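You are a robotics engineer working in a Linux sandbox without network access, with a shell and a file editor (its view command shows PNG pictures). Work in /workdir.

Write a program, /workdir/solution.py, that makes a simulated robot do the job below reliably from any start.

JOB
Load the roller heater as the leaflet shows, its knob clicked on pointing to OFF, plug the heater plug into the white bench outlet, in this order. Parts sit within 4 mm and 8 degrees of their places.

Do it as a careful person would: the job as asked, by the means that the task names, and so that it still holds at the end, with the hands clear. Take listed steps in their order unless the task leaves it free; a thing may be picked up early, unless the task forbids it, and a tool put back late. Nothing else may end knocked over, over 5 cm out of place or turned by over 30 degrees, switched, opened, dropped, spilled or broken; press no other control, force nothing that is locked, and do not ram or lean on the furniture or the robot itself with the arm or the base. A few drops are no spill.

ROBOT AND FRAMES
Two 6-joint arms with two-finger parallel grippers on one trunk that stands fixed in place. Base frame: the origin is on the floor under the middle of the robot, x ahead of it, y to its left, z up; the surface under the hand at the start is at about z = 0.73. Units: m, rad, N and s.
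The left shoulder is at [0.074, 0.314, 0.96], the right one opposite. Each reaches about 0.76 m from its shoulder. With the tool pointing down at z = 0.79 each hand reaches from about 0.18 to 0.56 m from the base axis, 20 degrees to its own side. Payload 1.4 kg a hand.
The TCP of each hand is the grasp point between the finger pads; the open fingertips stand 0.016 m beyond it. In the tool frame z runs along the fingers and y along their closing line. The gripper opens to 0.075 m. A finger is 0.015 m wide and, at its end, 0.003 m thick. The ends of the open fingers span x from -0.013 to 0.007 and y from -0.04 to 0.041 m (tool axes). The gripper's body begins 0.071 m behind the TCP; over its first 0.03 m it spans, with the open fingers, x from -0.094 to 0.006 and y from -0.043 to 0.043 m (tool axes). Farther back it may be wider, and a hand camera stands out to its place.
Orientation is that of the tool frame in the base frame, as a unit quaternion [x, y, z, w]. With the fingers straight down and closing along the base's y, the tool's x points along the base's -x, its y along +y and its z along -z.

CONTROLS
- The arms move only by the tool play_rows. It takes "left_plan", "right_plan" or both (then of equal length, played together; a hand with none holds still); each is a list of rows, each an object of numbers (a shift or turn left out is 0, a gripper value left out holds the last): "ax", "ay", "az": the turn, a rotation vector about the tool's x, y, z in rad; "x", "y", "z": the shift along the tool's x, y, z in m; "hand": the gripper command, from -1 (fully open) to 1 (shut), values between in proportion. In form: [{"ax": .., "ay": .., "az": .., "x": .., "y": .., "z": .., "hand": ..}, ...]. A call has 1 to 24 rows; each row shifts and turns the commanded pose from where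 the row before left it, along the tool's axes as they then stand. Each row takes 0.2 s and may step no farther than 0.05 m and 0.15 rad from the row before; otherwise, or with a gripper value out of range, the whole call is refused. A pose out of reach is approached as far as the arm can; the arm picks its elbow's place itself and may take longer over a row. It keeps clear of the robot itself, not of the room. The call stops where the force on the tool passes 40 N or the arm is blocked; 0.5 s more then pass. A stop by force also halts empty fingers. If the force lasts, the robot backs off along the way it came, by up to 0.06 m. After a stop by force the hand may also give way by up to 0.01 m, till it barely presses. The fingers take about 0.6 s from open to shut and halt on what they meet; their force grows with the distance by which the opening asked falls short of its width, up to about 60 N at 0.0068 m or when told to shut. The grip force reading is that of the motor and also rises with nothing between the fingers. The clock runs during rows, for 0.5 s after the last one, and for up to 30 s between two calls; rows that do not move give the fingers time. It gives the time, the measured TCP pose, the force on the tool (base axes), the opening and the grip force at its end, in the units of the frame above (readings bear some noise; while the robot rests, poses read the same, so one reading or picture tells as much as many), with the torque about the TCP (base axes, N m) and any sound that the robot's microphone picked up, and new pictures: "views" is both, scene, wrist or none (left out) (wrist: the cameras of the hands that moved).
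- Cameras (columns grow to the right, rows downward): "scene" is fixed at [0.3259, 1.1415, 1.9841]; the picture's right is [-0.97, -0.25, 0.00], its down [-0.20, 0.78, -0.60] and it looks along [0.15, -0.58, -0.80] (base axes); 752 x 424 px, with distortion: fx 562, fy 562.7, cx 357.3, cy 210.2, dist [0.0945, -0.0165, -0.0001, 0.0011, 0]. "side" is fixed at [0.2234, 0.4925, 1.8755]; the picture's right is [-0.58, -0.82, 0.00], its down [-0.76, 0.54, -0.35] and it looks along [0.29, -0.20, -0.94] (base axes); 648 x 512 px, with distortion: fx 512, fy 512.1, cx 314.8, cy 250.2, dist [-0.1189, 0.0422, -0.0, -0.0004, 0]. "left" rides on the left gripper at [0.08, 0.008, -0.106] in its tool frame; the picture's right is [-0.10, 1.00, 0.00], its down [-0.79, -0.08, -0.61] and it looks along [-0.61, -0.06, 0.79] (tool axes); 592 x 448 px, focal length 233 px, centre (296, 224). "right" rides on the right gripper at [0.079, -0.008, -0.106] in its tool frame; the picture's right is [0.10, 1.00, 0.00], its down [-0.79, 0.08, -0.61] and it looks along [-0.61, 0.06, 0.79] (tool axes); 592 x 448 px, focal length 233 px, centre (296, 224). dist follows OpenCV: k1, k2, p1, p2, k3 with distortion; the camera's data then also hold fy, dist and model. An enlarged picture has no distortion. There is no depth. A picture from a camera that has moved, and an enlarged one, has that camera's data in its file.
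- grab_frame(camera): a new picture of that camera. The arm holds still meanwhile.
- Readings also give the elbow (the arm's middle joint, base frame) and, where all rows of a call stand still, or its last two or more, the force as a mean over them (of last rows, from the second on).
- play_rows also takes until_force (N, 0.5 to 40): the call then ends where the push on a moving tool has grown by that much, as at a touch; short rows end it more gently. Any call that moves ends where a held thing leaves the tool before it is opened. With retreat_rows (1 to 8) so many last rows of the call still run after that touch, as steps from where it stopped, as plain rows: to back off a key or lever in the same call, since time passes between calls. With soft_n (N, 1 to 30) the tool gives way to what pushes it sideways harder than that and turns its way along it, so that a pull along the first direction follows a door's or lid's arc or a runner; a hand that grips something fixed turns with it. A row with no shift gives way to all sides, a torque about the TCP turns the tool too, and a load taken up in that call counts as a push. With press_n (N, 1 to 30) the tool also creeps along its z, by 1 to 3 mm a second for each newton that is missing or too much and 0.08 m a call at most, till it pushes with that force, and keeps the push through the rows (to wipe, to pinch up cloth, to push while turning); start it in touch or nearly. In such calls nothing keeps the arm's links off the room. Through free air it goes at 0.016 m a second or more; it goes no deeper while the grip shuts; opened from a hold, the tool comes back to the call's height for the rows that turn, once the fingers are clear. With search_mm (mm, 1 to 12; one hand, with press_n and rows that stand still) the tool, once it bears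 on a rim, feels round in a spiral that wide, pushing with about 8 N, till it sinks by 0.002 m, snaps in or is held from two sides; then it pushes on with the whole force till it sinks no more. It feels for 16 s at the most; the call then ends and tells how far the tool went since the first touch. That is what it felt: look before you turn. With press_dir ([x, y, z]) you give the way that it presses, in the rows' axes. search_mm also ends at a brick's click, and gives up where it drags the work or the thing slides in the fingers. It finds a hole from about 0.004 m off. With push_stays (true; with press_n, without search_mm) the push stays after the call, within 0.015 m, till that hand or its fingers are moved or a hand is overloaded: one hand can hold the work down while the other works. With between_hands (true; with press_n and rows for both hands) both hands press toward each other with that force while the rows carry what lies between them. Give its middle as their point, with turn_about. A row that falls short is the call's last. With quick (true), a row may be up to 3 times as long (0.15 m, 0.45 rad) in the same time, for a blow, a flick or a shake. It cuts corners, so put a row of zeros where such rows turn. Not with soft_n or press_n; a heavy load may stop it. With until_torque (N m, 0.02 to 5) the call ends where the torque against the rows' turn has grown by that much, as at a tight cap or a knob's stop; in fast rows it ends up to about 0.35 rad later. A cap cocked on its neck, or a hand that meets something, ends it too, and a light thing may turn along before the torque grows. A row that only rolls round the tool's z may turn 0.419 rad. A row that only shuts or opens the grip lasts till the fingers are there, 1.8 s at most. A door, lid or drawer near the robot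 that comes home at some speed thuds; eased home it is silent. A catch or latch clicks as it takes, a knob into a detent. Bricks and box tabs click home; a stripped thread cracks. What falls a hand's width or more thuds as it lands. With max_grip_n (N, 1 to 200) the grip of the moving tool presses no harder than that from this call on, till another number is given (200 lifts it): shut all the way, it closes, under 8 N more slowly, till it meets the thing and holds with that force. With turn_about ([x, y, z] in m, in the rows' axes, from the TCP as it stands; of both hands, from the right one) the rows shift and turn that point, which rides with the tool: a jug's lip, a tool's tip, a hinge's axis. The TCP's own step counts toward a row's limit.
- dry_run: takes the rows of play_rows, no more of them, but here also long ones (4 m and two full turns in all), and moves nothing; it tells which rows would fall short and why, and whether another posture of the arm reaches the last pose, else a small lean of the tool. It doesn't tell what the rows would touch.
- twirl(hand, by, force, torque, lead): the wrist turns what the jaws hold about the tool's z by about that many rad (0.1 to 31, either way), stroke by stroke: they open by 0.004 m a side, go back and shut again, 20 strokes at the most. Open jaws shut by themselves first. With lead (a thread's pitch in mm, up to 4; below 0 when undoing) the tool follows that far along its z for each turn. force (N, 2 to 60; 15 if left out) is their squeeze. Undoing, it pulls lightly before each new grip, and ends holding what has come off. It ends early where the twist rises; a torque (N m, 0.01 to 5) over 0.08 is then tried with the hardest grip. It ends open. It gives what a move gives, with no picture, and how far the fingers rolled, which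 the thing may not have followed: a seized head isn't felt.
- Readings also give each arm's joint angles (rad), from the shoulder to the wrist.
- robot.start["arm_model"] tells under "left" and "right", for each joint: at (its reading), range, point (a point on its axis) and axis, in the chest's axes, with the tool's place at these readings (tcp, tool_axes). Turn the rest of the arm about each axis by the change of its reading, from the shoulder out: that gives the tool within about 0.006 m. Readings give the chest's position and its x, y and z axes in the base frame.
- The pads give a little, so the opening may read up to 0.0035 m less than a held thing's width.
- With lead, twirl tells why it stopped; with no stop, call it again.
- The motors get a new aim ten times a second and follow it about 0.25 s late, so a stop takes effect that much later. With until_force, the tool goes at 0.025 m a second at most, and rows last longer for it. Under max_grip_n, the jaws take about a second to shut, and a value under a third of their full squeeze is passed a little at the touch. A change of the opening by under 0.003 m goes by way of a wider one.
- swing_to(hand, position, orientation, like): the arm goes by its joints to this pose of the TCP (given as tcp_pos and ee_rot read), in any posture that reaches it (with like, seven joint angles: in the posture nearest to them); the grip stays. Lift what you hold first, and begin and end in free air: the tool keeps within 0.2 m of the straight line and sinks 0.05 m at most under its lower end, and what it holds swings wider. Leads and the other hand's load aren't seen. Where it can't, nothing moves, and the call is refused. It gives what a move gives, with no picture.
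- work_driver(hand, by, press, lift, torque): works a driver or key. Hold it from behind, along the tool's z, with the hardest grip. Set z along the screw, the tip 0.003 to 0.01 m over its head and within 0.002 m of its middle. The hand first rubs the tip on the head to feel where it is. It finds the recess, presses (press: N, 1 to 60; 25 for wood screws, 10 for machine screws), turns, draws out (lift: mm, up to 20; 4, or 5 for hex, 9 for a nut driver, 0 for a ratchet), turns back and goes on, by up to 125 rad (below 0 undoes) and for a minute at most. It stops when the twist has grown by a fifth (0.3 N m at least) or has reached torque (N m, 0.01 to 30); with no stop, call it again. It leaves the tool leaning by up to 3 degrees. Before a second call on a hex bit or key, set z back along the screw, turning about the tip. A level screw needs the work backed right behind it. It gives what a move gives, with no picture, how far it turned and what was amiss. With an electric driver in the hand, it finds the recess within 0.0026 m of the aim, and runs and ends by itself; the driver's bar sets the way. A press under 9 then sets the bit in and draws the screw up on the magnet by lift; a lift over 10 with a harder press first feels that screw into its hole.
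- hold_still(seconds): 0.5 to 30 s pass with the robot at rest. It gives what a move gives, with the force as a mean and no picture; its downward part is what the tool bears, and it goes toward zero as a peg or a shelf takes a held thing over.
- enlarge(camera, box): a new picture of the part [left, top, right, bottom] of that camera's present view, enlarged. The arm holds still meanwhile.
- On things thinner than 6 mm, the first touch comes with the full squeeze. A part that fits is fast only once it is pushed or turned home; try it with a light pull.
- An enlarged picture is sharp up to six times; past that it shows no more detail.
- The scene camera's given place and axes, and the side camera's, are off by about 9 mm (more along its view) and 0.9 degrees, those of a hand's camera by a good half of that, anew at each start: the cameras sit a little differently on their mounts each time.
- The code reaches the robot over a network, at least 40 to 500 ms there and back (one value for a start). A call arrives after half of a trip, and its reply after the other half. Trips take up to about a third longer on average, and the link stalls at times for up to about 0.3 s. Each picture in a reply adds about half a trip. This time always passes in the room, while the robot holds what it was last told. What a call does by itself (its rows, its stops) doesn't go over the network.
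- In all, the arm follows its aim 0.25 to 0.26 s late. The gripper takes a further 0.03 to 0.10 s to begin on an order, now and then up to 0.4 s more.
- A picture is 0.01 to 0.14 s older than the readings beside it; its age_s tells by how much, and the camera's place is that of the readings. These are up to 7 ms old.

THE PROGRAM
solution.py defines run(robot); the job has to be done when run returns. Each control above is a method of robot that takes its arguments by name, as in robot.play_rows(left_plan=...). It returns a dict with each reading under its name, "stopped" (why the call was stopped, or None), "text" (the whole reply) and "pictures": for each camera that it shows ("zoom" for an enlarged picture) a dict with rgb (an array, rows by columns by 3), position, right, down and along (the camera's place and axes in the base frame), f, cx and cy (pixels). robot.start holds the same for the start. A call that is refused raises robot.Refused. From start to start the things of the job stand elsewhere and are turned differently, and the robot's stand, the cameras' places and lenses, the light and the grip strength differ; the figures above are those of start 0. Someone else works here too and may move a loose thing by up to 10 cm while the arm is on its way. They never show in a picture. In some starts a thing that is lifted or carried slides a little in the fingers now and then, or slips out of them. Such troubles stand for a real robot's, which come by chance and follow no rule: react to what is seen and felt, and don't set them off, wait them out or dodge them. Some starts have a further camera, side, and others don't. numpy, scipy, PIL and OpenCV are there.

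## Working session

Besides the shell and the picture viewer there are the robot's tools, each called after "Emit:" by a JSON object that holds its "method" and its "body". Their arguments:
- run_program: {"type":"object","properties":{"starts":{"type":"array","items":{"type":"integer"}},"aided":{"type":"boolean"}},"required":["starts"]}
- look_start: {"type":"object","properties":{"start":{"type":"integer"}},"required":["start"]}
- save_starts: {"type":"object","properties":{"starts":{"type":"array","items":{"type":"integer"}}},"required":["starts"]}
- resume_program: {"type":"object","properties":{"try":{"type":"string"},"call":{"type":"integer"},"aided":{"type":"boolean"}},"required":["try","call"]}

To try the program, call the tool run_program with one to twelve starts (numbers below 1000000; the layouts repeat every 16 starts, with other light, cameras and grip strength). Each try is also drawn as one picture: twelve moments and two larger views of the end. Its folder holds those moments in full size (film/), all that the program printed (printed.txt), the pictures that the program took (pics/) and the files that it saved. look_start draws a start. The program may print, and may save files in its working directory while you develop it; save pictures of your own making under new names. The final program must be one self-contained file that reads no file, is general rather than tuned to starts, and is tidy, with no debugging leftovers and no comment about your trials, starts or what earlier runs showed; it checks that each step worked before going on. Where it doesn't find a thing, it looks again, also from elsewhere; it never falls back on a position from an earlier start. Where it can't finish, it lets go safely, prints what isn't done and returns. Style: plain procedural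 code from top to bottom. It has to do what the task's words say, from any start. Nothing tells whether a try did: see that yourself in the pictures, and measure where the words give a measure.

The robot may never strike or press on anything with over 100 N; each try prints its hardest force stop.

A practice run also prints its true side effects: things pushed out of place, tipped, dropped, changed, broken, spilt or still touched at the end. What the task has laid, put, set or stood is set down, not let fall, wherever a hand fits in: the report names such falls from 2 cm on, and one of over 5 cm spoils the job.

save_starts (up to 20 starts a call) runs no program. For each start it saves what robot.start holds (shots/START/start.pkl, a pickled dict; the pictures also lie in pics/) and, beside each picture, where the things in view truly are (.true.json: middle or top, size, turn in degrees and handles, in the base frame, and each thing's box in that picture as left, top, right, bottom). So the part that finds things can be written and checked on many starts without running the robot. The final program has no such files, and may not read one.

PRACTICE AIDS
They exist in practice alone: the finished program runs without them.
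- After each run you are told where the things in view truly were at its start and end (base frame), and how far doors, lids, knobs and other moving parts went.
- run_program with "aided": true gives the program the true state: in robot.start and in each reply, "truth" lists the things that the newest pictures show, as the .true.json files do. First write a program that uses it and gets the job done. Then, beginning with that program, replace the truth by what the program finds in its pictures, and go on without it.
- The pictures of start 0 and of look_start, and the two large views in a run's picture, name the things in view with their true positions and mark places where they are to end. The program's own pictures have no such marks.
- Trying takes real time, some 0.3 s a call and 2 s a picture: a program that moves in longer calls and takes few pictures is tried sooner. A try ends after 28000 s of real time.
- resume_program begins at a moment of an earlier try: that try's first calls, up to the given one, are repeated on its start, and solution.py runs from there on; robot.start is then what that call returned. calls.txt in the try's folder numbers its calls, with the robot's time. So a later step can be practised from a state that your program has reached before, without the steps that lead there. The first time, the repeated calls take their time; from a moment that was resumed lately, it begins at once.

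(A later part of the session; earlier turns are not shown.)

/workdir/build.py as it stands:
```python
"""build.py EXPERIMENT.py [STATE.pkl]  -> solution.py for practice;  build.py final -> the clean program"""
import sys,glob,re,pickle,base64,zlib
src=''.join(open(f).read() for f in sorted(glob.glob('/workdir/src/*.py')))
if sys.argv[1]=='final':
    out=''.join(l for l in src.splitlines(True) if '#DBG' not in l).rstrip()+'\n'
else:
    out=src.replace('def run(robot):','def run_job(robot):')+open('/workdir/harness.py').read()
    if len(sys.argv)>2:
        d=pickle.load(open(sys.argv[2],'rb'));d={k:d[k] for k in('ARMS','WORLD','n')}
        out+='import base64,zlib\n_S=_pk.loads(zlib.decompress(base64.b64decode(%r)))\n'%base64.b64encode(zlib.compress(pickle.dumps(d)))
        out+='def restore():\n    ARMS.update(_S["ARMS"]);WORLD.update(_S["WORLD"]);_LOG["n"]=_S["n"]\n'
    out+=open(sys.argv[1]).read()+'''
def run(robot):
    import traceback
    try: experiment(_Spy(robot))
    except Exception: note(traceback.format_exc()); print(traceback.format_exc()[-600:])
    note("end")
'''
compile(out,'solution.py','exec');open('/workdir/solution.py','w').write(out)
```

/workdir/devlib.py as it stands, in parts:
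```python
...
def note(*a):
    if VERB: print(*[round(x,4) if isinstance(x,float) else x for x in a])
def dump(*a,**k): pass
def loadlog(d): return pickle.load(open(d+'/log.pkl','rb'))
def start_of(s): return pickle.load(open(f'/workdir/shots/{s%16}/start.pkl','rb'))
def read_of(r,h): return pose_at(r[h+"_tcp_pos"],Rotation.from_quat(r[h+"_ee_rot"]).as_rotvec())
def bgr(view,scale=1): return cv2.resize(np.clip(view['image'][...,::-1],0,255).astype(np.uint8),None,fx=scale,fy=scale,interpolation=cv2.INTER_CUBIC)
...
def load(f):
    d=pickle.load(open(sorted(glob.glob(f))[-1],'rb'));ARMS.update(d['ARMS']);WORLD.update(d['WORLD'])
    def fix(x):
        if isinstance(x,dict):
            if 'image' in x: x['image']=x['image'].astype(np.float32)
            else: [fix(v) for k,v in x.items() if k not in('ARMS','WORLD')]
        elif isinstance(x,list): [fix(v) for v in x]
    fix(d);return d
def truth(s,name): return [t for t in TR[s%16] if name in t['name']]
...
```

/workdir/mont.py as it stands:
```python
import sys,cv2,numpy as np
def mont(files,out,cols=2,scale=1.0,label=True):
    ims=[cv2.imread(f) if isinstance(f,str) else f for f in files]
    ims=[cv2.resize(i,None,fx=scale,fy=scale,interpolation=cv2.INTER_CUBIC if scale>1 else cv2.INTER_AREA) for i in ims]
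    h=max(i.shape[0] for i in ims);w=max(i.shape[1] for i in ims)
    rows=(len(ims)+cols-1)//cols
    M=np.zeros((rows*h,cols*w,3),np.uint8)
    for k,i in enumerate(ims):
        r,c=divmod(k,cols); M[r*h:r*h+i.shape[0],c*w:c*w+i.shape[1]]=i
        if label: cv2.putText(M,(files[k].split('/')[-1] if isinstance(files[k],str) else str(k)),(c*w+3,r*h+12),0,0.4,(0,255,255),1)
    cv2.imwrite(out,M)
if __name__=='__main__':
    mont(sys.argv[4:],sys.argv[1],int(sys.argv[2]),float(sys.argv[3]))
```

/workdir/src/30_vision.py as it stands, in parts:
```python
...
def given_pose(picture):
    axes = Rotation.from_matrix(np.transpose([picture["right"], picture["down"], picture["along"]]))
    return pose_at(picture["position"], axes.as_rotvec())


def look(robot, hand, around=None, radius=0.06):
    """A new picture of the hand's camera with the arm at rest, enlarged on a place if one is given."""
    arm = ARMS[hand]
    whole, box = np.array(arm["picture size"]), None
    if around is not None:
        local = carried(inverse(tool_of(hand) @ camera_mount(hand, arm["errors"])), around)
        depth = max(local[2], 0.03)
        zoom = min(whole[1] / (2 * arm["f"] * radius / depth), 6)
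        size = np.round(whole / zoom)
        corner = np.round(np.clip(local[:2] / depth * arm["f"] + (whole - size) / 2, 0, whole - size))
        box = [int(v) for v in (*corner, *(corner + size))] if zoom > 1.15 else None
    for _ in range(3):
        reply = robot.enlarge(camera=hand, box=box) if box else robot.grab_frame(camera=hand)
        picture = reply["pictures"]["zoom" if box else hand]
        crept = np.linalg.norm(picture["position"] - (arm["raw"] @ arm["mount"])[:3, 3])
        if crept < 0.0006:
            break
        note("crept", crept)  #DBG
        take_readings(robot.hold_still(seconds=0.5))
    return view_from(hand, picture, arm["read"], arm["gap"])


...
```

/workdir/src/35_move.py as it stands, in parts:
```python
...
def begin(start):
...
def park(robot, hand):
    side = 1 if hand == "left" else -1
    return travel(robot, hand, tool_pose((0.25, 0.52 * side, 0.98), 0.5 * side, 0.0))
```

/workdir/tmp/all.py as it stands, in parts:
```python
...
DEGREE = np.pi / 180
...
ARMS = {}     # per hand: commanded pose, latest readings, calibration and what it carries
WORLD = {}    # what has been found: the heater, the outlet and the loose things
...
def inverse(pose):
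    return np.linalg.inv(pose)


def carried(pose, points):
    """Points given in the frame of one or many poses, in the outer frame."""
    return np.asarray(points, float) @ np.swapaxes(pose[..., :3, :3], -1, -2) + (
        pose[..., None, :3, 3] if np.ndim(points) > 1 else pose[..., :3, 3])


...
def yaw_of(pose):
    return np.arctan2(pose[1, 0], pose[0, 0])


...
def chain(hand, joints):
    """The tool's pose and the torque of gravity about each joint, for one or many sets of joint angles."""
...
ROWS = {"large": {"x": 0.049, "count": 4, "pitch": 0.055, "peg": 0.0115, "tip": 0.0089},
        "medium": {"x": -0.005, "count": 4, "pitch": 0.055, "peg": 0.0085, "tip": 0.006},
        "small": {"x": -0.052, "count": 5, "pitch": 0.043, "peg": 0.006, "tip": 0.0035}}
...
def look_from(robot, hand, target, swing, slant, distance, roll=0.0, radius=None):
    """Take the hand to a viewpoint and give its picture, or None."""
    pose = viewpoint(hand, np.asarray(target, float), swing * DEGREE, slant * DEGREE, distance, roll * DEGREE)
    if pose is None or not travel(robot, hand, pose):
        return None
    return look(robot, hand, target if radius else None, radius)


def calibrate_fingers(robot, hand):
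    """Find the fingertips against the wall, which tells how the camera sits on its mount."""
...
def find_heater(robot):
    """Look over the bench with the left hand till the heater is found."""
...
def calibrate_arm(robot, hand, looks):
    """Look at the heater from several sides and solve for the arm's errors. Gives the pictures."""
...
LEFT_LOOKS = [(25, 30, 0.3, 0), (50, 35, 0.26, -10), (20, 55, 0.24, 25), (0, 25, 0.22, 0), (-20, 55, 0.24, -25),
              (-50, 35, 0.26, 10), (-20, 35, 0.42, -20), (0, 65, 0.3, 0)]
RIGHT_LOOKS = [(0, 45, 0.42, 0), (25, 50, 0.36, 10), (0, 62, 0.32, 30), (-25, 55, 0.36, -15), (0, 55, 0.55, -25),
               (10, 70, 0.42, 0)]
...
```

View /workdir/tmp/a.png

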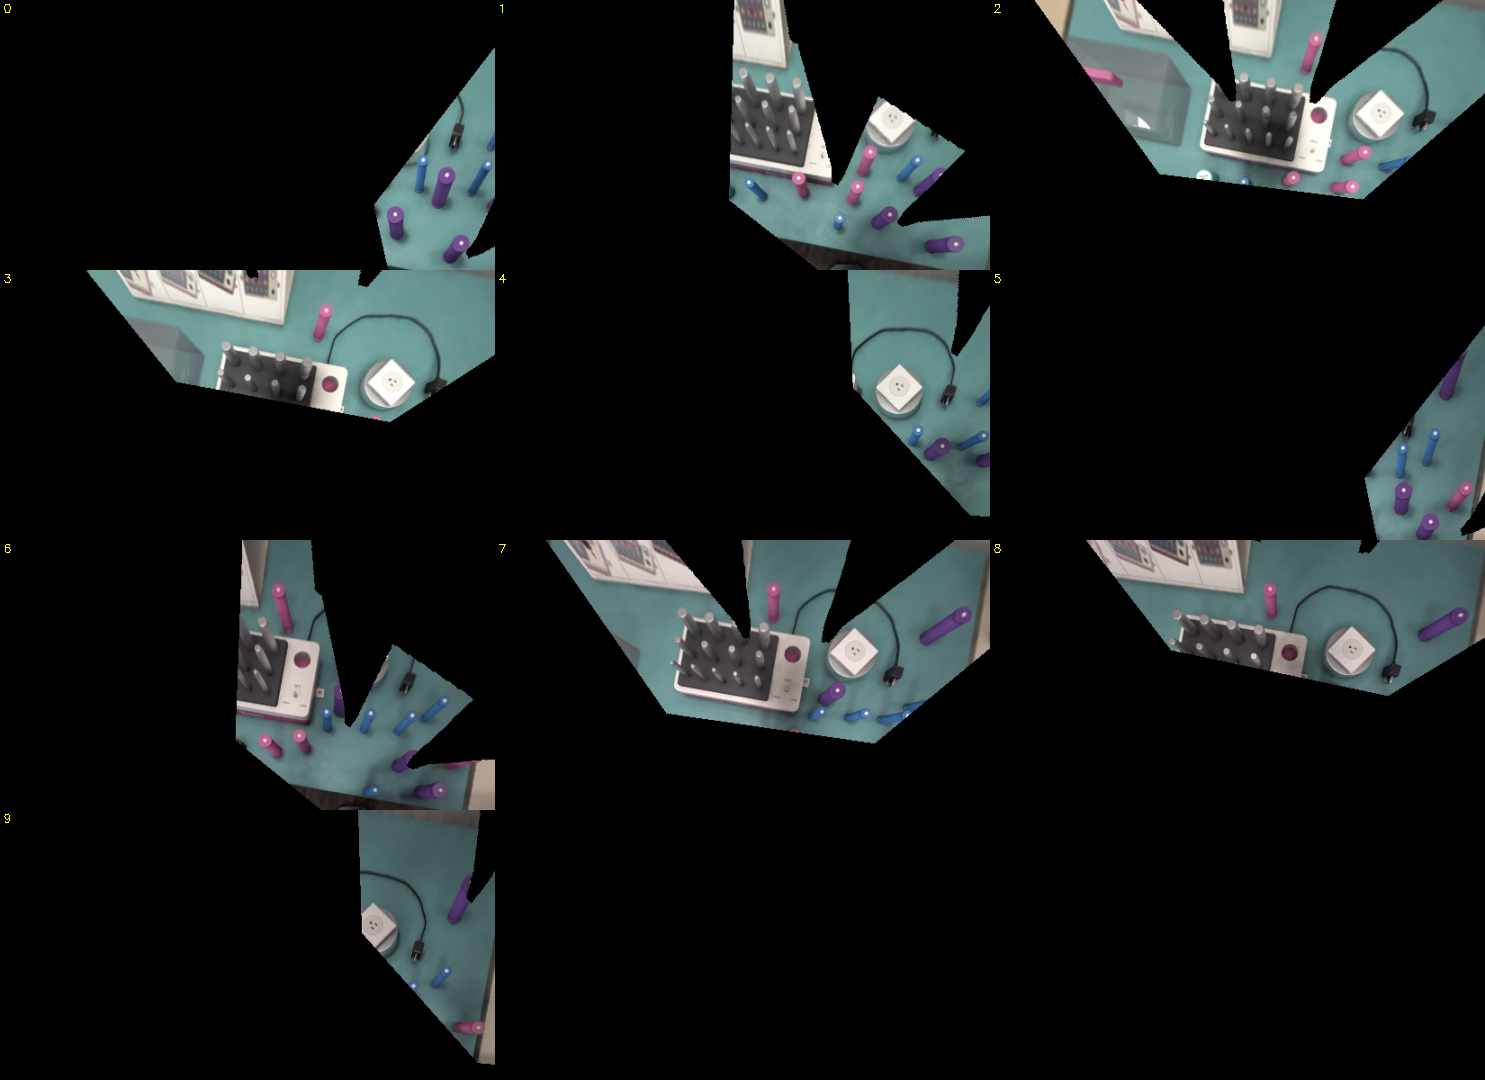

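View /workdir/tmp/b.png

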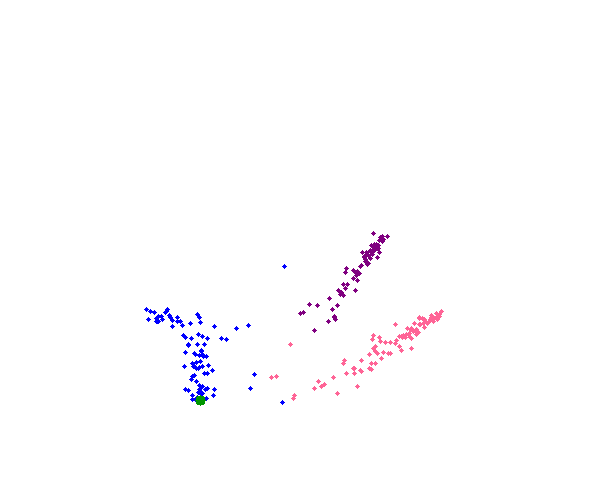

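```bash
cd /workdir; cat > ex/e1.py <<'E'
def experiment(robot):
    begin(robot.start)
    WORLD["fixtures"] = [(0.6, 0.3, 0, 0.5, 0.9, 0, 0.835)]
    park(robot, "right"); park(robot, "left")
    views = []; close = {}
    note("fingers", calibrate_fingers(robot, "right"))
    park(robot, "right")
    note("fingers", calibrate_fingers(robot, "left"))
    note("heater", find_heater(robot), WORLD["heater"][:3, 3])
    views += calibrate_arm(robot, "left", LEFT_LOOKS)
    for t, sw, sl, d in (((.42,.05,.75),0,15,.33), ((.42,.33,.75),0,10,.33), ((.48,.6,.75),0,20,.33), ((.62,.65,.78),0,40,.33), ((.72,.25,.75),0,45,.33)):
        views.append(look_from(robot, "left", t, sw, sl, d))
    park(robot, "left")
    views += calibrate_arm(robot, "right", RIGHT_LOOKS)
    for t, sw, sl, d in (((.65,-.05,.75),0,40,.33), ((.42,-.15,.75),0,12,.33)):
        views.append(look_from(robot, "right", t, sw, sl, d))
    note(WORLD["heater"][:3, 3] * 1e3, yaw_of(WORLD["heater"]) / DEGREE)
    for h in ARMS: note(h, ARMS[h]["errors"] * 1e3)
    dump("survey", views=views)
    H = WORLD["heater"]
    def shots(h, name, t, r, L):
        close[name] = close.get(name, []) + [look_from(robot, h, t, sw, sl, d, 0, r) for sw, sl, d in L]
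    shots("right", "outlet", carried(H, (.087, -.281, .025)), .065, ((0, 35, .2), (-35, 50, .2), (35, 50, .2)))
    shots("right", "plug", carried(H, (.085, -.39, .014)), .045, ((0, 30, .2), (-45, 50, .2), (45, 50, .2), (0, 68, .3)))
    park(robot, "right")
    shots("left", "shaft", carried(H, (-.043, -.15, .045)), .025, ((0, 15, .2), (-45, 45, .2), (45, 45, .2), (0, 65, .22)))
    shots("left", "outlet", carried(H, (.087, -.281, .025)), .03, ((0, 45, .2),))
    T = {t["name"]: np.array(t["centre"]) for t in TRUTH[LAYOUT(robot.start)]}
    shots("left", "knob", T["heat knob"], .028, ((0, 15, .2), (40, 45, .2), (-30, 60, .22)))
    shots("left", "pot", T["roller pin pot"], .04, ((0, 25, .2), (-30, 60, .22)))
    shots("left", "cover", T["clear roller cover"] + [0, 0, .02], .17, ((0, 40, .25), (-40, 55, .27), (35, 60, .3)))
    for kind in ROWS:
        c = min((np.array(t["centre"]) for t in TRUTH[LAYOUT(robot.start)] if t["name"].startswith(kind)), key=lambda c: np.hypot(c[0] - .4, c[1] - .3))
        shots("left", kind, c, .042, ((0, 30, .22), (0, 58, .22)))
    park(robot, "left")
    dump("close", close=close)
E
python3 - <<'E'
import pickle
T=pickle.load(open('/workdir/truth.pkl','rb'))
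P={s:pickle.load(open(f'/workdir/shots/{s}/start.pkl','rb')) for s in range(16)}
t={s:[dict(name=x['name'],centre=x['centre'],yaw=x['yaw']) for x in T[s]] for s in T}
open('/workdir/ex/truth.py','w').write('TRUTH=%r\nimport os,re\ndef LAYOUT(start): return min(TRUTH,key=lambda s:sum(np.abs(np.array(start[k])-v).sum() for k,v in STARTS[s].items()))\nSTARTS=%r\n'%(t,{s:{k:list(map(float,P[s][k])) for k in('left_tcp_pos','right_tcp_pos')} for s in P}))
import numpy as np
d=pickle.load(open('/workdir/runs/007_start18/log.pkl','rb'))
print(P[2]['left_tcp_pos'],P[2]['right_tcp_pos'],d[0]['r']['right_tcp_pos'])
E
cat ex/truth.py ex/e1.py > tmp/e.py; python3 build.py tmp/e.py
```

```text
[0.3198, 0.1029, 0.9853] [0.2949, -0.1549, 0.985] [0.3008, -0.1428, 0.9848]
```

Emit:
{"method": "run_program", "body": {"starts": [2,9,12,15]}}

```text
start 2: the program ran to its end; ended at 275 s after 191 calls; force stops 0; side effects: none; picture: runs/009_start2/film.png
truly, at the start (base frame, m): large heated roller middle [0.442, -0.094, 0.761], turned -117.0 degrees; large heated roller middle [0.344, 0.052, 0.761], turned -35.0 degrees; large heated roller middle [0.403, 0.113, 0.761], turned 99.0 degrees; large heated roller middle [0.461, -0.193, 0.761], turned -52.0 degrees; medium heated roller middle [0.359, -0.028, 0.761], turned 80.0 degrees; medium heated roller middle [0.507, -0.013, 0.761], turned 134.0 degrees; medium heated roller middle [0.632, -0.248, 0.761], turned 97.0 degrees; medium heated roller middle [0.395, 0.379, 0.761], turned -28.0 degrees; small heated roller middle [0.413, -0.28, 0.761], turned -171.0 degrees; small heated roller middle [0.34, -0.106, 0.761], turned 141.0 degrees; small heated roller middle [0.354, -0.178, 0.761], turned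 53.0 degrees; small heated roller middle [0.431, 0.199, 0.761], turned 62.0 degrees; small heated roller middle [0.305, -0.133, 0.761], turned -156.0 degrees; roller pin pot middle [0.483, 0.654, 0.752], turned -117.0 degrees; clear roller cover middle [0.632, 0.551, 0.779], turned -104.0 degrees; heat knob middle [0.471, 0.447, 0.739], turned 125.0 degrees
truly, at the end (base frame, m): large heated roller middle [0.442, -0.094, 0.761], turned -117.0 degrees; large heated roller middle [0.344, 0.052, 0.761], turned -35.0 degrees; large heated roller middle [0.403, 0.113, 0.761], turned 99.0 degrees; large heated roller middle [0.461, -0.193, 0.761], turned -52.0 degrees; medium heated roller middle [0.359, -0.028, 0.761], turned 80.0 degrees; medium heated roller middle [0.507, -0.013, 0.761], turned 134.0 degrees; medium heated roller middle [0.632, -0.248, 0.761], turned 97.0 degrees; medium heated roller middle [0.395, 0.379, 0.761], turned -28.0 degrees; small heated roller middle [0.413, -0.28, 0.761], turned -171.0 degrees; small heated roller middle [0.34, -0.106, 0.761], turned 141.0 degrees; small heated roller middle [0.354, -0.178, 0.761], turned 53.0 degrees; small heated roller middle [0.431, 0.199, 0.761], turned 62.0 degrees; small heated roller middle [0.305, -0.133, 0.761], turned -156.0 degrees; roller pin pot middle [0.483, 0.654, 0.752], turned -117.0 degrees; clear roller cover middle [0.632, 0.551, 0.779], turned -104.0 degrees; heat knob middle [0.471, 0.447, 0.739], turned 125.0 degrees

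start 9: the program ran to its end; ended at 264 s after 237 calls; force stops 0; side effects: none; picture: runs/009_start9/film.png
truly, at the start (base frame, m): large heated roller middle [0.385, -0.202, 0.761], turned -176.0 degrees; large heated roller middle [0.407, 0.258, 0.761], turned 107.0 degrees; large heated roller middle [0.39, 0.137, 0.761], turned 101.0 degrees; large heated roller middle [0.552, -0.24, 0.761], turned 48.0 degrees; medium heated roller middle [0.488, -0.107, 0.761], turned -125.0 degrees; medium heated roller middle [0.458, 0.091, 0.761], turned -80.0 degrees; medium heated roller middle [0.367, 0.201, 0.761], turned -149.0 degrees; medium heated roller middle [0.301, 0.158, 0.761], turned -40.0 degrees; small heated roller middle [0.311, 0.003, 0.761], turned -125.0 degrees; small heated roller middle [0.32, -0.118, 0.761], turned 42.0 degrees; small heated roller middle [0.337, 0.065, 0.761], turned -20.0 degrees; small heated roller middle [0.433, 0.034, 0.761], turned 56.0 degrees; small heated roller middle [0.429, -0.149, 0.761], turned -97.0 degrees; roller pin pot middle [0.375, 0.378, 0.752], turned 123.0 degrees; clear roller cover middle [0.597, 0.629, 0.779], turned 48.0 degrees; heat knob middle [0.426, 0.464, 0.739], turned 140.0 degrees
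truly, at the end (base frame, m): large heated roller middle [0.385, -0.202, 0.761], turned -176.0 degrees; large heated roller middle [0.407, 0.258, 0.761], turned 107.0 degrees; large heated roller middle [0.39, 0.137, 0.761], turned 101.0 degrees; large heated roller middle [0.552, -0.24, 0.761], turned 48.0 degrees; medium heated roller middle [0.488, -0.107, 0.761], turned -125.0 degrees; medium heated roller middle [0.458, 0.091, 0.761], turned -80.0 degrees; medium heated roller middle [0.367, 0.201, 0.761], turned -149.0 degrees; medium heated roller middle [0.301, 0.158, 0.761], turned -40.0 degrees; small heated roller middle [0.311, 0.003, 0.761], turned -125.0 degrees; small heated roller middle [0.32, -0.118, 0.761], turned 42.0 degrees; small heated roller middle [0.337, 0.065, 0.761], turned -20.0 degrees; small heated roller middle [0.433, 0.034, 0.761], turned 56.0 degrees; small heated roller middle [0.429, -0.149, 0.761], turned -97.0 degrees; roller pin pot middle [0.375, 0.378, 0.752], turned 123.0 degrees; clear roller cover middle [0.597, 0.629, 0.779], turned 48.0 degrees; heat knob middle [0.426, 0.464, 0.739], turned 140.0 degrees

start 12: the program ran to its end; ended at 293 s after 235 calls; force stops 0; side effects: none; picture: runs/009_start12/film.png
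truly, at the start (base frame, m): large heated roller middle [0.397, 0.197, 0.761], turned 118.0 degrees; large heated roller middle [0.382, -0.221, 0.761], turned 163.0 degrees; large heated roller middle [0.654, -0.176, 0.761], turned 82.0 degrees; large heated roller middle [0.486, 0.053, 0.761], turned -37.0 degrees; medium heated roller middle [0.465, -0.048, 0.761], turned 175.0 degrees; medium heated roller middle [0.45, 0.323, 0.761], turned -20.0 degrees; medium heated roller middle [0.418, -0.159, 0.761], turned 130.0 degrees; medium heated roller middle [0.338, 0.042, 0.761], turned -148.0 degrees; small heated roller middle [0.501, -0.084, 0.761], turned 122.0 degrees; small heated roller middle [0.553, -0.211, 0.761], turned -104.0 degrees; small heated roller middle [0.386, 0.085, 0.761], turned -38.0 degrees; small heated roller middle [0.525, -0.137, 0.761], turned 140.0 degrees; small heated roller middle [0.385, -0.121, 0.761], turned 140.0 degrees; roller pin pot middle [0.423, 0.493, 0.752], turned 139.0 degrees; clear roller cover middle [0.584, 0.652, 0.779], turned 59.0 degrees; heat knob middle [0.428, 0.389, 0.739], turned 61.0 degrees
truly, at the end (base frame, m): large heated roller middle [0.397, 0.197, 0.761], turned 118.0 degrees; large heated roller middle [0.382, -0.221, 0.761], turned 163.0 degrees; large heated roller middle [0.654, -0.176, 0.761], turned 82.0 degrees; large heated roller middle [0.486, 0.053, 0.761], turned -37.0 degrees; medium heated roller middle [0.465, -0.048, 0.761], turned 175.0 degrees; medium heated roller middle [0.45, 0.323, 0.761], turned -20.0 degrees; medium heated roller middle [0.418, -0.159, 0.761], turned 130.0 degrees; medium heated roller middle [0.338, 0.042, 0.761], turned -148.0 degrees; small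 heated roller middle [0.501, -0.084, 0.761], turned 122.0 degrees; small heated roller middle [0.553, -0.211, 0.761], turned -104.0 degrees; small heated roller middle [0.386, 0.085, 0.761], turned -38.0 degrees; small heated roller middle [0.525, -0.137, 0.761], turned 140.0 degrees; small heated roller middle [0.385, -0.121, 0.761], turned 140.0 degrees; roller pin pot middle [0.423, 0.493, 0.752], turned 139.0 degrees; clear roller cover middle [0.584, 0.652, 0.779], turned 59.0 degrees; heat knob middle [0.428, 0.389, 0.739], turned 61.0 degrees

start 15: the program ran to its end; ended at 253 s after 225 calls; force stops 0; side effects: none; picture: runs/009_start15/film.png
truly, at the start (base frame, m): large heated roller middle [0.292, -0.116, 0.761], turned -91.0 degrees; large heated roller middle [0.405, -0.213, 0.761], turned -60.0 degrees; large heated roller middle [0.391, 0.259, 0.761], turned -162.0 degrees; large heated roller middle [0.424, -0.13, 0.761], turned 109.0 degrees; medium heated roller middle [0.383, 0.128, 0.761], turned -61.0 degrees; medium heated roller middle [0.412, 0.03, 0.761], turned -136.0 degrees; medium heated roller middle [0.441, 0.222, 0.761], turned 77.0 degrees; medium heated roller middle [0.721, 0.242, 0.761], turned -9.0 degrees; small heated roller middle [0.4, 0.375, 0.761], turned -162.0 degrees; small heated roller middle [0.481, -0.019, 0.761], turned -141.0 degrees; small heated roller middle [0.492, -0.092, 0.761], turned 174.0 degrees; small heated roller middle [0.431, 0.158, 0.761], turned 139.0 degrees; small heated roller middle [0.361, -0.037, 0.761], turned -169.0 degrees; roller pin pot middle [0.499, 0.601, 0.752], turned 141.0 degrees; clear roller cover middle [0.684, 0.702, 0.779], turned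 -138.0 degrees; heat knob middle [0.464, 0.325, 0.739], turned -133.0 degrees
truly, at the end (base frame, m): large heated roller middle [0.292, -0.116, 0.761], turned -91.0 degrees; large heated roller middle [0.405, -0.213, 0.761], turned -60.0 degrees; large heated roller middle [0.391, 0.259, 0.761], turned -162.0 degrees; large heated roller middle [0.424, -0.13, 0.761], turned 109.0 degrees; medium heated roller middle [0.383, 0.128, 0.761], turned -61.0 degrees; medium heated roller middle [0.412, 0.03, 0.761], turned -136.0 degrees; medium heated roller middle [0.441, 0.222, 0.761], turned 77.0 degrees; medium heated roller middle [0.721, 0.242, 0.761], turned -9.0 degrees; small heated roller middle [0.4, 0.375, 0.761], turned -162.0 degrees; small heated roller middle [0.481, -0.019, 0.761], turned -141.0 degrees; small heated roller middle [0.492, -0.092, 0.761], turned 174.0 degrees; small heated roller middle [0.431, 0.158, 0.761], turned 139.0 degrees; small heated roller middle [0.361, -0.037, 0.761], turned -169.0 degrees; roller pin pot middle [0.499, 0.601, 0.752], turned 141.0 degrees; clear roller cover middle [0.684, 0.702, 0.779], turned -138.0 degrees; heat knob middle [0.464, 0.325, 0.739], turned -133.0 degrees
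```

```bash
cd /workdir; cat runs/009_start2/log.txt | cut -c1-200; for s in 9 12 15; do grep -v "sight left" runs/009_start$s/log.txt | grep -v crept| cut -c1-180; done
```

```text
  12.8 #4 c1 crept 0.001
  14.5 #6 c1 crept 0.0009
  16.1 #8 c1 crept 0.0009
  17.8 #9 c1 fingers True
  26.6 #12 c1 crept 0.0007
  28.3 #14 c1 crept 0.0007
  29.9 #16 c1 crept 0.0007
  31.6 #17 c1 fingers True
  35.1 #19 c2 sight left True 0.9556 [  4.23  -0.95   0.7   -5.81 -13.62  16.53]
  35.1 #19 c2 heater True [0.59 0.25 0.73]
  38.2 #21 c2 sight left True 0.9718 [-0.59 -2.3   1.89  2.21 -9.05 -0.46]
  41.6 #23 c3 sight left True 0.9518 [-0.77  1.73  0.44  4.49  1.14  1.5 ]
  46.2 #25 c3 sight left False 0.9433 [ 0.91 -1.79  2.29 -6.84 -7.59  1.59]
  49.3 #27 c3 sight left False 0.9524 [ 0.37 -0.9   0.39 -2.62  0.67 -0.92]
  52.4 #29 c3 sight left False 0.9399 [-0.09 -1.2   0.15  0.67 -2.72 -1.97]
  56.9 #31 c3 crept 0.0017
  58.6 #33 c3 crept 0.0014
  60.3 #35 c4 crept 0.0014
  62.0 #36 c4 sight left False 0.9293 [ 0.02 -2.69 -0.21 -4.3  -3.65 -0.78]
  65.5 #38 c4 sight left False 0.9361 [-0.25 -0.12 -0.38  0.77  1.51  0.22]
  69.3 #40 c4 sight left False 0.8818 [-0.13 -0.03 -0.55  1.07  1.89  3.97]
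  73.0 #42 c4 crept 0.001
  74.7 #44 c4 crept 0.001
  76.3 #46 c4 crept 0.001
  81.0 #49 c4 crept 0.0007
  82.8 #51 c4 crept 0.0007
  84.4 #53 c4 crept 0.0006
 107.7 #64 c4 crept 0.0009
 109.4 #66 c4 crept 0.001
 111.1 #68 c4 crept 0.0009
 112.8 #69 c6 sight right True 0.903 [  3.04  10.38   9.62  12.47 -21.68  23.01]
 116.4 #71 c6 crept 0.0009
 118.0 #73 c6 crept 0.0011
 119.7 #75 c6 crept 0.0011
 121.3 #76 c7 sight right True 0.8669 [-0.64  1.79 -0.09  4.21 -2.5   0.66]
 125.3 #78 c7 crept 0.0006
 126.9 #80 c7 crept 0.0006
 128.6 #82 c7 crept 0.0006
 130.4 #83 c8 sight right True 0.7594 [1.25 0.73 0.52 1.23 1.96 0.46]
 133.9 #85 c8 sight right False 0.858 [ 1.29 -1.33  2.36  1.31 -0.37 -3.24]
 137.2 #87 c9 crept 0.0006
 139.0 #89 c9 crept 0.0006
 140.7 #91 c9 crept 0.0007
 142.4 #92 c9 sight right False 0.8924 [ 1.06  2.43  3.15  6.45 -2.14  0.71]
 144.9 #94 c9 crept 0.0009
 146.6 #96 c9 crept 0.0009
 148.3 #98 c9 crept 0.001
 150.0 #99 c9 sight right False 0.7485 [ 0.05  0.01 -0.46  0.64  0.67 -0.72]
 153.3 #101 c9 crept 0.0011
 155.0 #103 c9 crept 0.0007
 156.7 #105 c9 crept 0.0007
 160.8 #108 c9 [595.3  247.28 729.42] -10.4336
 160.8 #108 c9 left [ 0.75 -7.17 19.13 -0.99 -5.79 43.68  0.    0.51  4.21  7.11  6.87  0.   -3.93  8.21 14.4   9.16 -3.07  5.29]
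 160.8 #108 c9 right [-3.52  0.66  4.51 12.75 -5.04 20.25  0.    0.27  1.59 -1.49  7.62  0.    4.63  4.17 10.04  3.29  7.86 -5.72]
 163.9 #110 c9 crept 0.0008
 168.0 #114 c9 crept 0.0006
 169.7 #116 c9 crept 0.0006
 171.3 #118 c10 crept 0.0006
 187.1 #124 c10 crept 0.0008
 188.8 #126 c10 crept 0.0008
 190.4 #128 c10 crept 0.0008
 196.9 #131 c10 crept 0.0007
 198.5 #133 c10 crept 0.0007
 200.2 #135 c10 crept 0.0009
 205.0 #138 c10 crept 0.0012
 206.6 #140 c10 crept 0.0006
 208.2 #142 c10 crept 0.0008
 216.6 #147 c10 crept 0.0008
 218.3 #149 c10 crept 0.0007
 219.9 #151 c10 crept 0.0006
 224.0 #154 c11 crept 0.0008
 225.7 #156 c11 crept 0.0008
 227.4 #158 c11 crept 0.0008
 236.5 #163 c11 crept 0.0014
 238.3 #165 c11 crept 0.0014
 239.9 #167 c11 crept 0.0014
 246.3 #170 c11 crept 0.0007
 248.1 #172 c11 crept 0.0006
 249.8 #174 c11 crept 0.0007
 260.0 #181 c11 crept 0.0006
 261.7 #183 c11 crept 0.0006
 263.4 #185 c11 crept 0.0007
 274.5 #191 c11 end
  15.6 #9 c1 fingers True
  27.5 #17 c1 fingers True
  30.7 #19 c2 heater True [0.56 0.28 0.73]
 118.0 #101 c6 sight right True 0.9358 [ 12.42   8.87  14.12  22.97 -30.58 -15.39]
 124.5 #108 c7 sight right True 0.8475 [-1.57  1.73 -0.49  4.63  3.08 -1.81]
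 129.4 #112 c8 sight right True 0.7581 [ 0.57  0.5   0.88  2.65 -0.06 -0.55]
 132.8 #114 c8 sight right False 0.3392 [ 3.35  1.33 -1.63  9.39  3.07 -2.13]
 132.8 #114 c9 sight right True 0.8856 [ 0.85 -1.36  3.71  1.64 -1.89 -4.82]
 138.1 #118 c10 sight right False 0.3699 [ 0.89  2.05 -0.53  0.49  2.15  1.6 ]
 138.1 #118 c12 sight right True 0.9083 [ 1.26  2.8   5.18  9.86 -1.81  1.93]
 146.3 #125 c12 sight right False 0.7859 [ 1.16 -0.39 -0.7   1.05  1.27 -3.87]
 151.8 #129 c12 [558.19 283.51 729.79] -10.2694
 151.8 #129 c12 left [  0.74 -10.27  -4.06   5.25   6.   -10.89   0.     0.6    0.09   7.25  -0.23   0.     1.92   1.79  12.81   7.52   6.74  -6.19]
 151.8 #129 c12 right [ -9.37   3.81   9.35  21.85  20.15 -19.17   0.     0.25   1.85  -1.51   4.95   0.    -3.32   1.39   7.94  10.77   2.14  -1.15]
 264.3 #237 c15 end
  14.3 #9 c1 fingers True
  27.3 #17 c1 fingers True
  30.7 #19 c3 heater True [0.59 0.32 0.73]
 136.9 #109 c7 sight right True 0.8375 [  8.39  10.84  17.36  13.91 -43.82  36.14]
 145.1 #116 c9 sight right True 0.7701 [ 1.08  3.1   2.38 11.71 -8.34  0.06]
 153.6 #123 c10 sight right True 0.7654 [ 0.96 -0.01  0.96  2.81 -2.09 -0.79]
 161.2 #130 c10 sight right False 0.8086 [ 0.97 -1.02  2.38 -0.58  2.52 -5.45]
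 168.1 #137 c10 sight right False 0.3977 [ 1.82  1.79  0.46  0.4   4.87 -3.75]
 168.1 #137 c12 sight right True 0.8286 [ 2.7   2.67  8.53  7.26 -2.97 -3.05]
 176.7 #144 c13 sight right False 0.7462 [-0.58  0.93 -0.42  1.06 -0.55  0.04]
 183.9 #150 c13 [589.83 322.41 729.87] -9.8503
 183.9 #150 c13 left [ -5.48   3.08   3.96  26.94  41.16 -27.86   0.     0.15   0.21   6.88   2.66   0.    -2.87   3.91  -8.77  -1.91   6.12  -1.98]
 183.9 #150 c13 right [ 2.07  2.68 23.98 29.47 -9.51 54.19  0.    0.44  4.38 -1.82 11.39  0.   -5.63  1.65  6.13  4.81  4.37  9.29]
 293.0 #235 c15 end
  15.2 #9 c1 fingers True
  27.2 #17 c1 fingers True
  34.1 #24 c2 heater True [0.6  0.33 0.73]
 120.5 #104 c7 sight right True 0.9486 [-21.69  -6.73 -11.51  -4.78  43.4   22.41]
 127.2 #110 c9 sight right True 0.8532 [-0.65  0.5  -2.16 -3.52 -0.13  2.05]
 131.7 #112 c10 sight right True 0.8208 [-0.45  1.5   1.15  2.59  2.37  2.38]
 135.0 #114 c11 sight right False 0.8526 [-0.53 -1.78  2.48  2.12 -1.16 -2.32]
 141.0 #121 c11 sight right False 0.4429 [ 0.8   2.18 -0.54 -0.8   2.36  1.1 ]
 141.0 #121 c13 sight right True 0.9231 [0.94 2.57 3.42 4.01 0.6  1.83]
 149.3 #128 c13 sight right False 0.8091 [ 1.46  1.48  0.39  2.6   0.42 -1.22]
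 155.9 #134 c14 [602.44 318.82 728.9 ] -10.057
 155.9 #134 c14 left [ -6.28  -5.72  10.22 -29.12   7.84  56.47   0.     0.4    2.11   6.17   2.09   0.     4.2    3.09  -6.64  -2.66   3.22  -3.66]
 155.9 #134 c14 right [ 10.29   0.17  -4.2  -30.62 -36.97   7.73   0.     0.33  -1.17   0.87   5.84   0.    -1.38   2.72  -8.39  -5.46  -5.71  -7.35]
 253.4 #225 c16 end
```

```bash
cd /workdir; cat > t1.py <<'E'
exec(open('devlib.py').read())
st=start_of(1);begin(st)
def q_of(r,h):
    j=np.array(r[h+'_joint angles'])[[0,1,3,4,5,6]];s=-1 if h=='left' else 1
    return np.array([s*j[0],j[1],np.pi-j[2],j[3],s*(np.pi/2-j[4]),s*j[5]])
L=[l for l in loadlog('runs/006_start1') if 'cam' in l][6:]
A=[];B=[];C=[]
for l in L[:26]:
    h=l['cam'];r=l['state'];F=chain(h,q_of(r,h))[0];R=read_of(r,h);P=given_pose(l['r']['pictures'][h])
    f=lambda T:np.r_[T[:3,3],Rotation.from_matrix(T[:3,:3]).as_rotvec()]
    A.append(f(inverse(F)@R));B.append(f(inverse(F@ARMS[h]['mount'])@P));C.append(f(inverse(R@ARMS[h]['mount'])@P))
for n,X in(('fk-read',A),('fk-pic',B),('read-pic',C)): X=np.array(X)*1e3;print(n,X.mean(0),X.std(0))
print(np.array(C)[:8]*1e3);print(L[0]['state']['text'][:900])
E
python3 t1.py
```

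```text
fk-read [ 0.074 -0.069  0.029  0.319  0.009 -0.197] [0.277 0.322 0.233 1.26  1.028 1.31 ]
fk-pic [-0.553  0.009 -0.331 -1.466  1.348 -0.355] [0.335 0.38  0.484 0.916 1.448 1.065]
read-pic [-0.496  0.082 -0.313 -1.444  1.479 -0.005] [0.323 0.302 0.406 0.949 1.711 0.91 ]
[[-0.383 -0.049 -0.627 -0.933  2.476 -1.493]
 [-0.389  0.283 -0.083 -0.974  2.33  -0.582]
 [-1.297  0.256  0.205 -0.633  0.831  1.045]
 [-0.551  0.333 -0.023 -1.094  0.464  1.072]
 [-0.523 -0.303 -0.25  -1.046  2.021  0.186]
 [-0.239  0.292  0.243 -1.376 -0.045 -0.422]
 [-0.438 -0.327 -0.441 -2.808 -0.094 -1.124]
 [-1.359  0.061  0.247 -2.245 -0.251  0.35 ]]
time_s: 8.8
left_tcp_pos: [0.4093, 0.37, 0.9542]
left_ee_rot: [0.11, 0.916, -0.046, 0.382]
left_wrist_force: [1.1, 0.6, 0.9]
left_moment: [0.03, 0.09, -0.03]
left_finger_gap: 0.0751
left_grasp_force: 0.1
left_joint angles: [-0.332, -0.124, 0.0, 2.187, 0.374, 1.176, -0.422]
left_elbow: [0.0499, 0.2961, 1.221]
right_tcp_pos: [0.2467, -0.4529, 0.9799]
right_ee_rot: [-0.001, 1.0, -0.005, -0.003]
right_wrist_force: [0.1, 0.2, -1.5]
right_moment: [-0.02, 0.0, 0.01]
right_finger_gap: 0.075
right_grasp_force: 0.0
right_joint angles: [-0.578, 0.017, 0.0, 1.808, 1.314, 1.583, -0.579]
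right_elbow: [0.0814, -0.3118, 1.2224]
left joints allow a turn about the tool's z of: [1.571, -2.618]
chest position: [-0.0002, -0.0001, 0.9602]
chest axes: [[1.0, 0.0, 0.0], [0.0, 1.0, 0.0], [0.0, 0.0, 1.0]]
```

```bash
cd /workdir; sed -i 's/if crept < 0.0006:/if crept < 0.002:/' src/30_vision.py; cat > t1.py <<'E'
exec(open('devlib.py').read())
d=load('runs/009_start9/d*close.pkl');C=d['close']
f=lambda v:bgr(v)[::-1,::-1]
mont([f(v) for k in('outlet','plug','shaft') for v in C[k] if v],'tmp/a.png',4,.68,False)
mont([f(v) for k in('knob','pot','cover','large','small') for v in C[k] if v],'tmp/b.png',4,.68,False)
E
python3 t1.py
```

```text
(no output)
```

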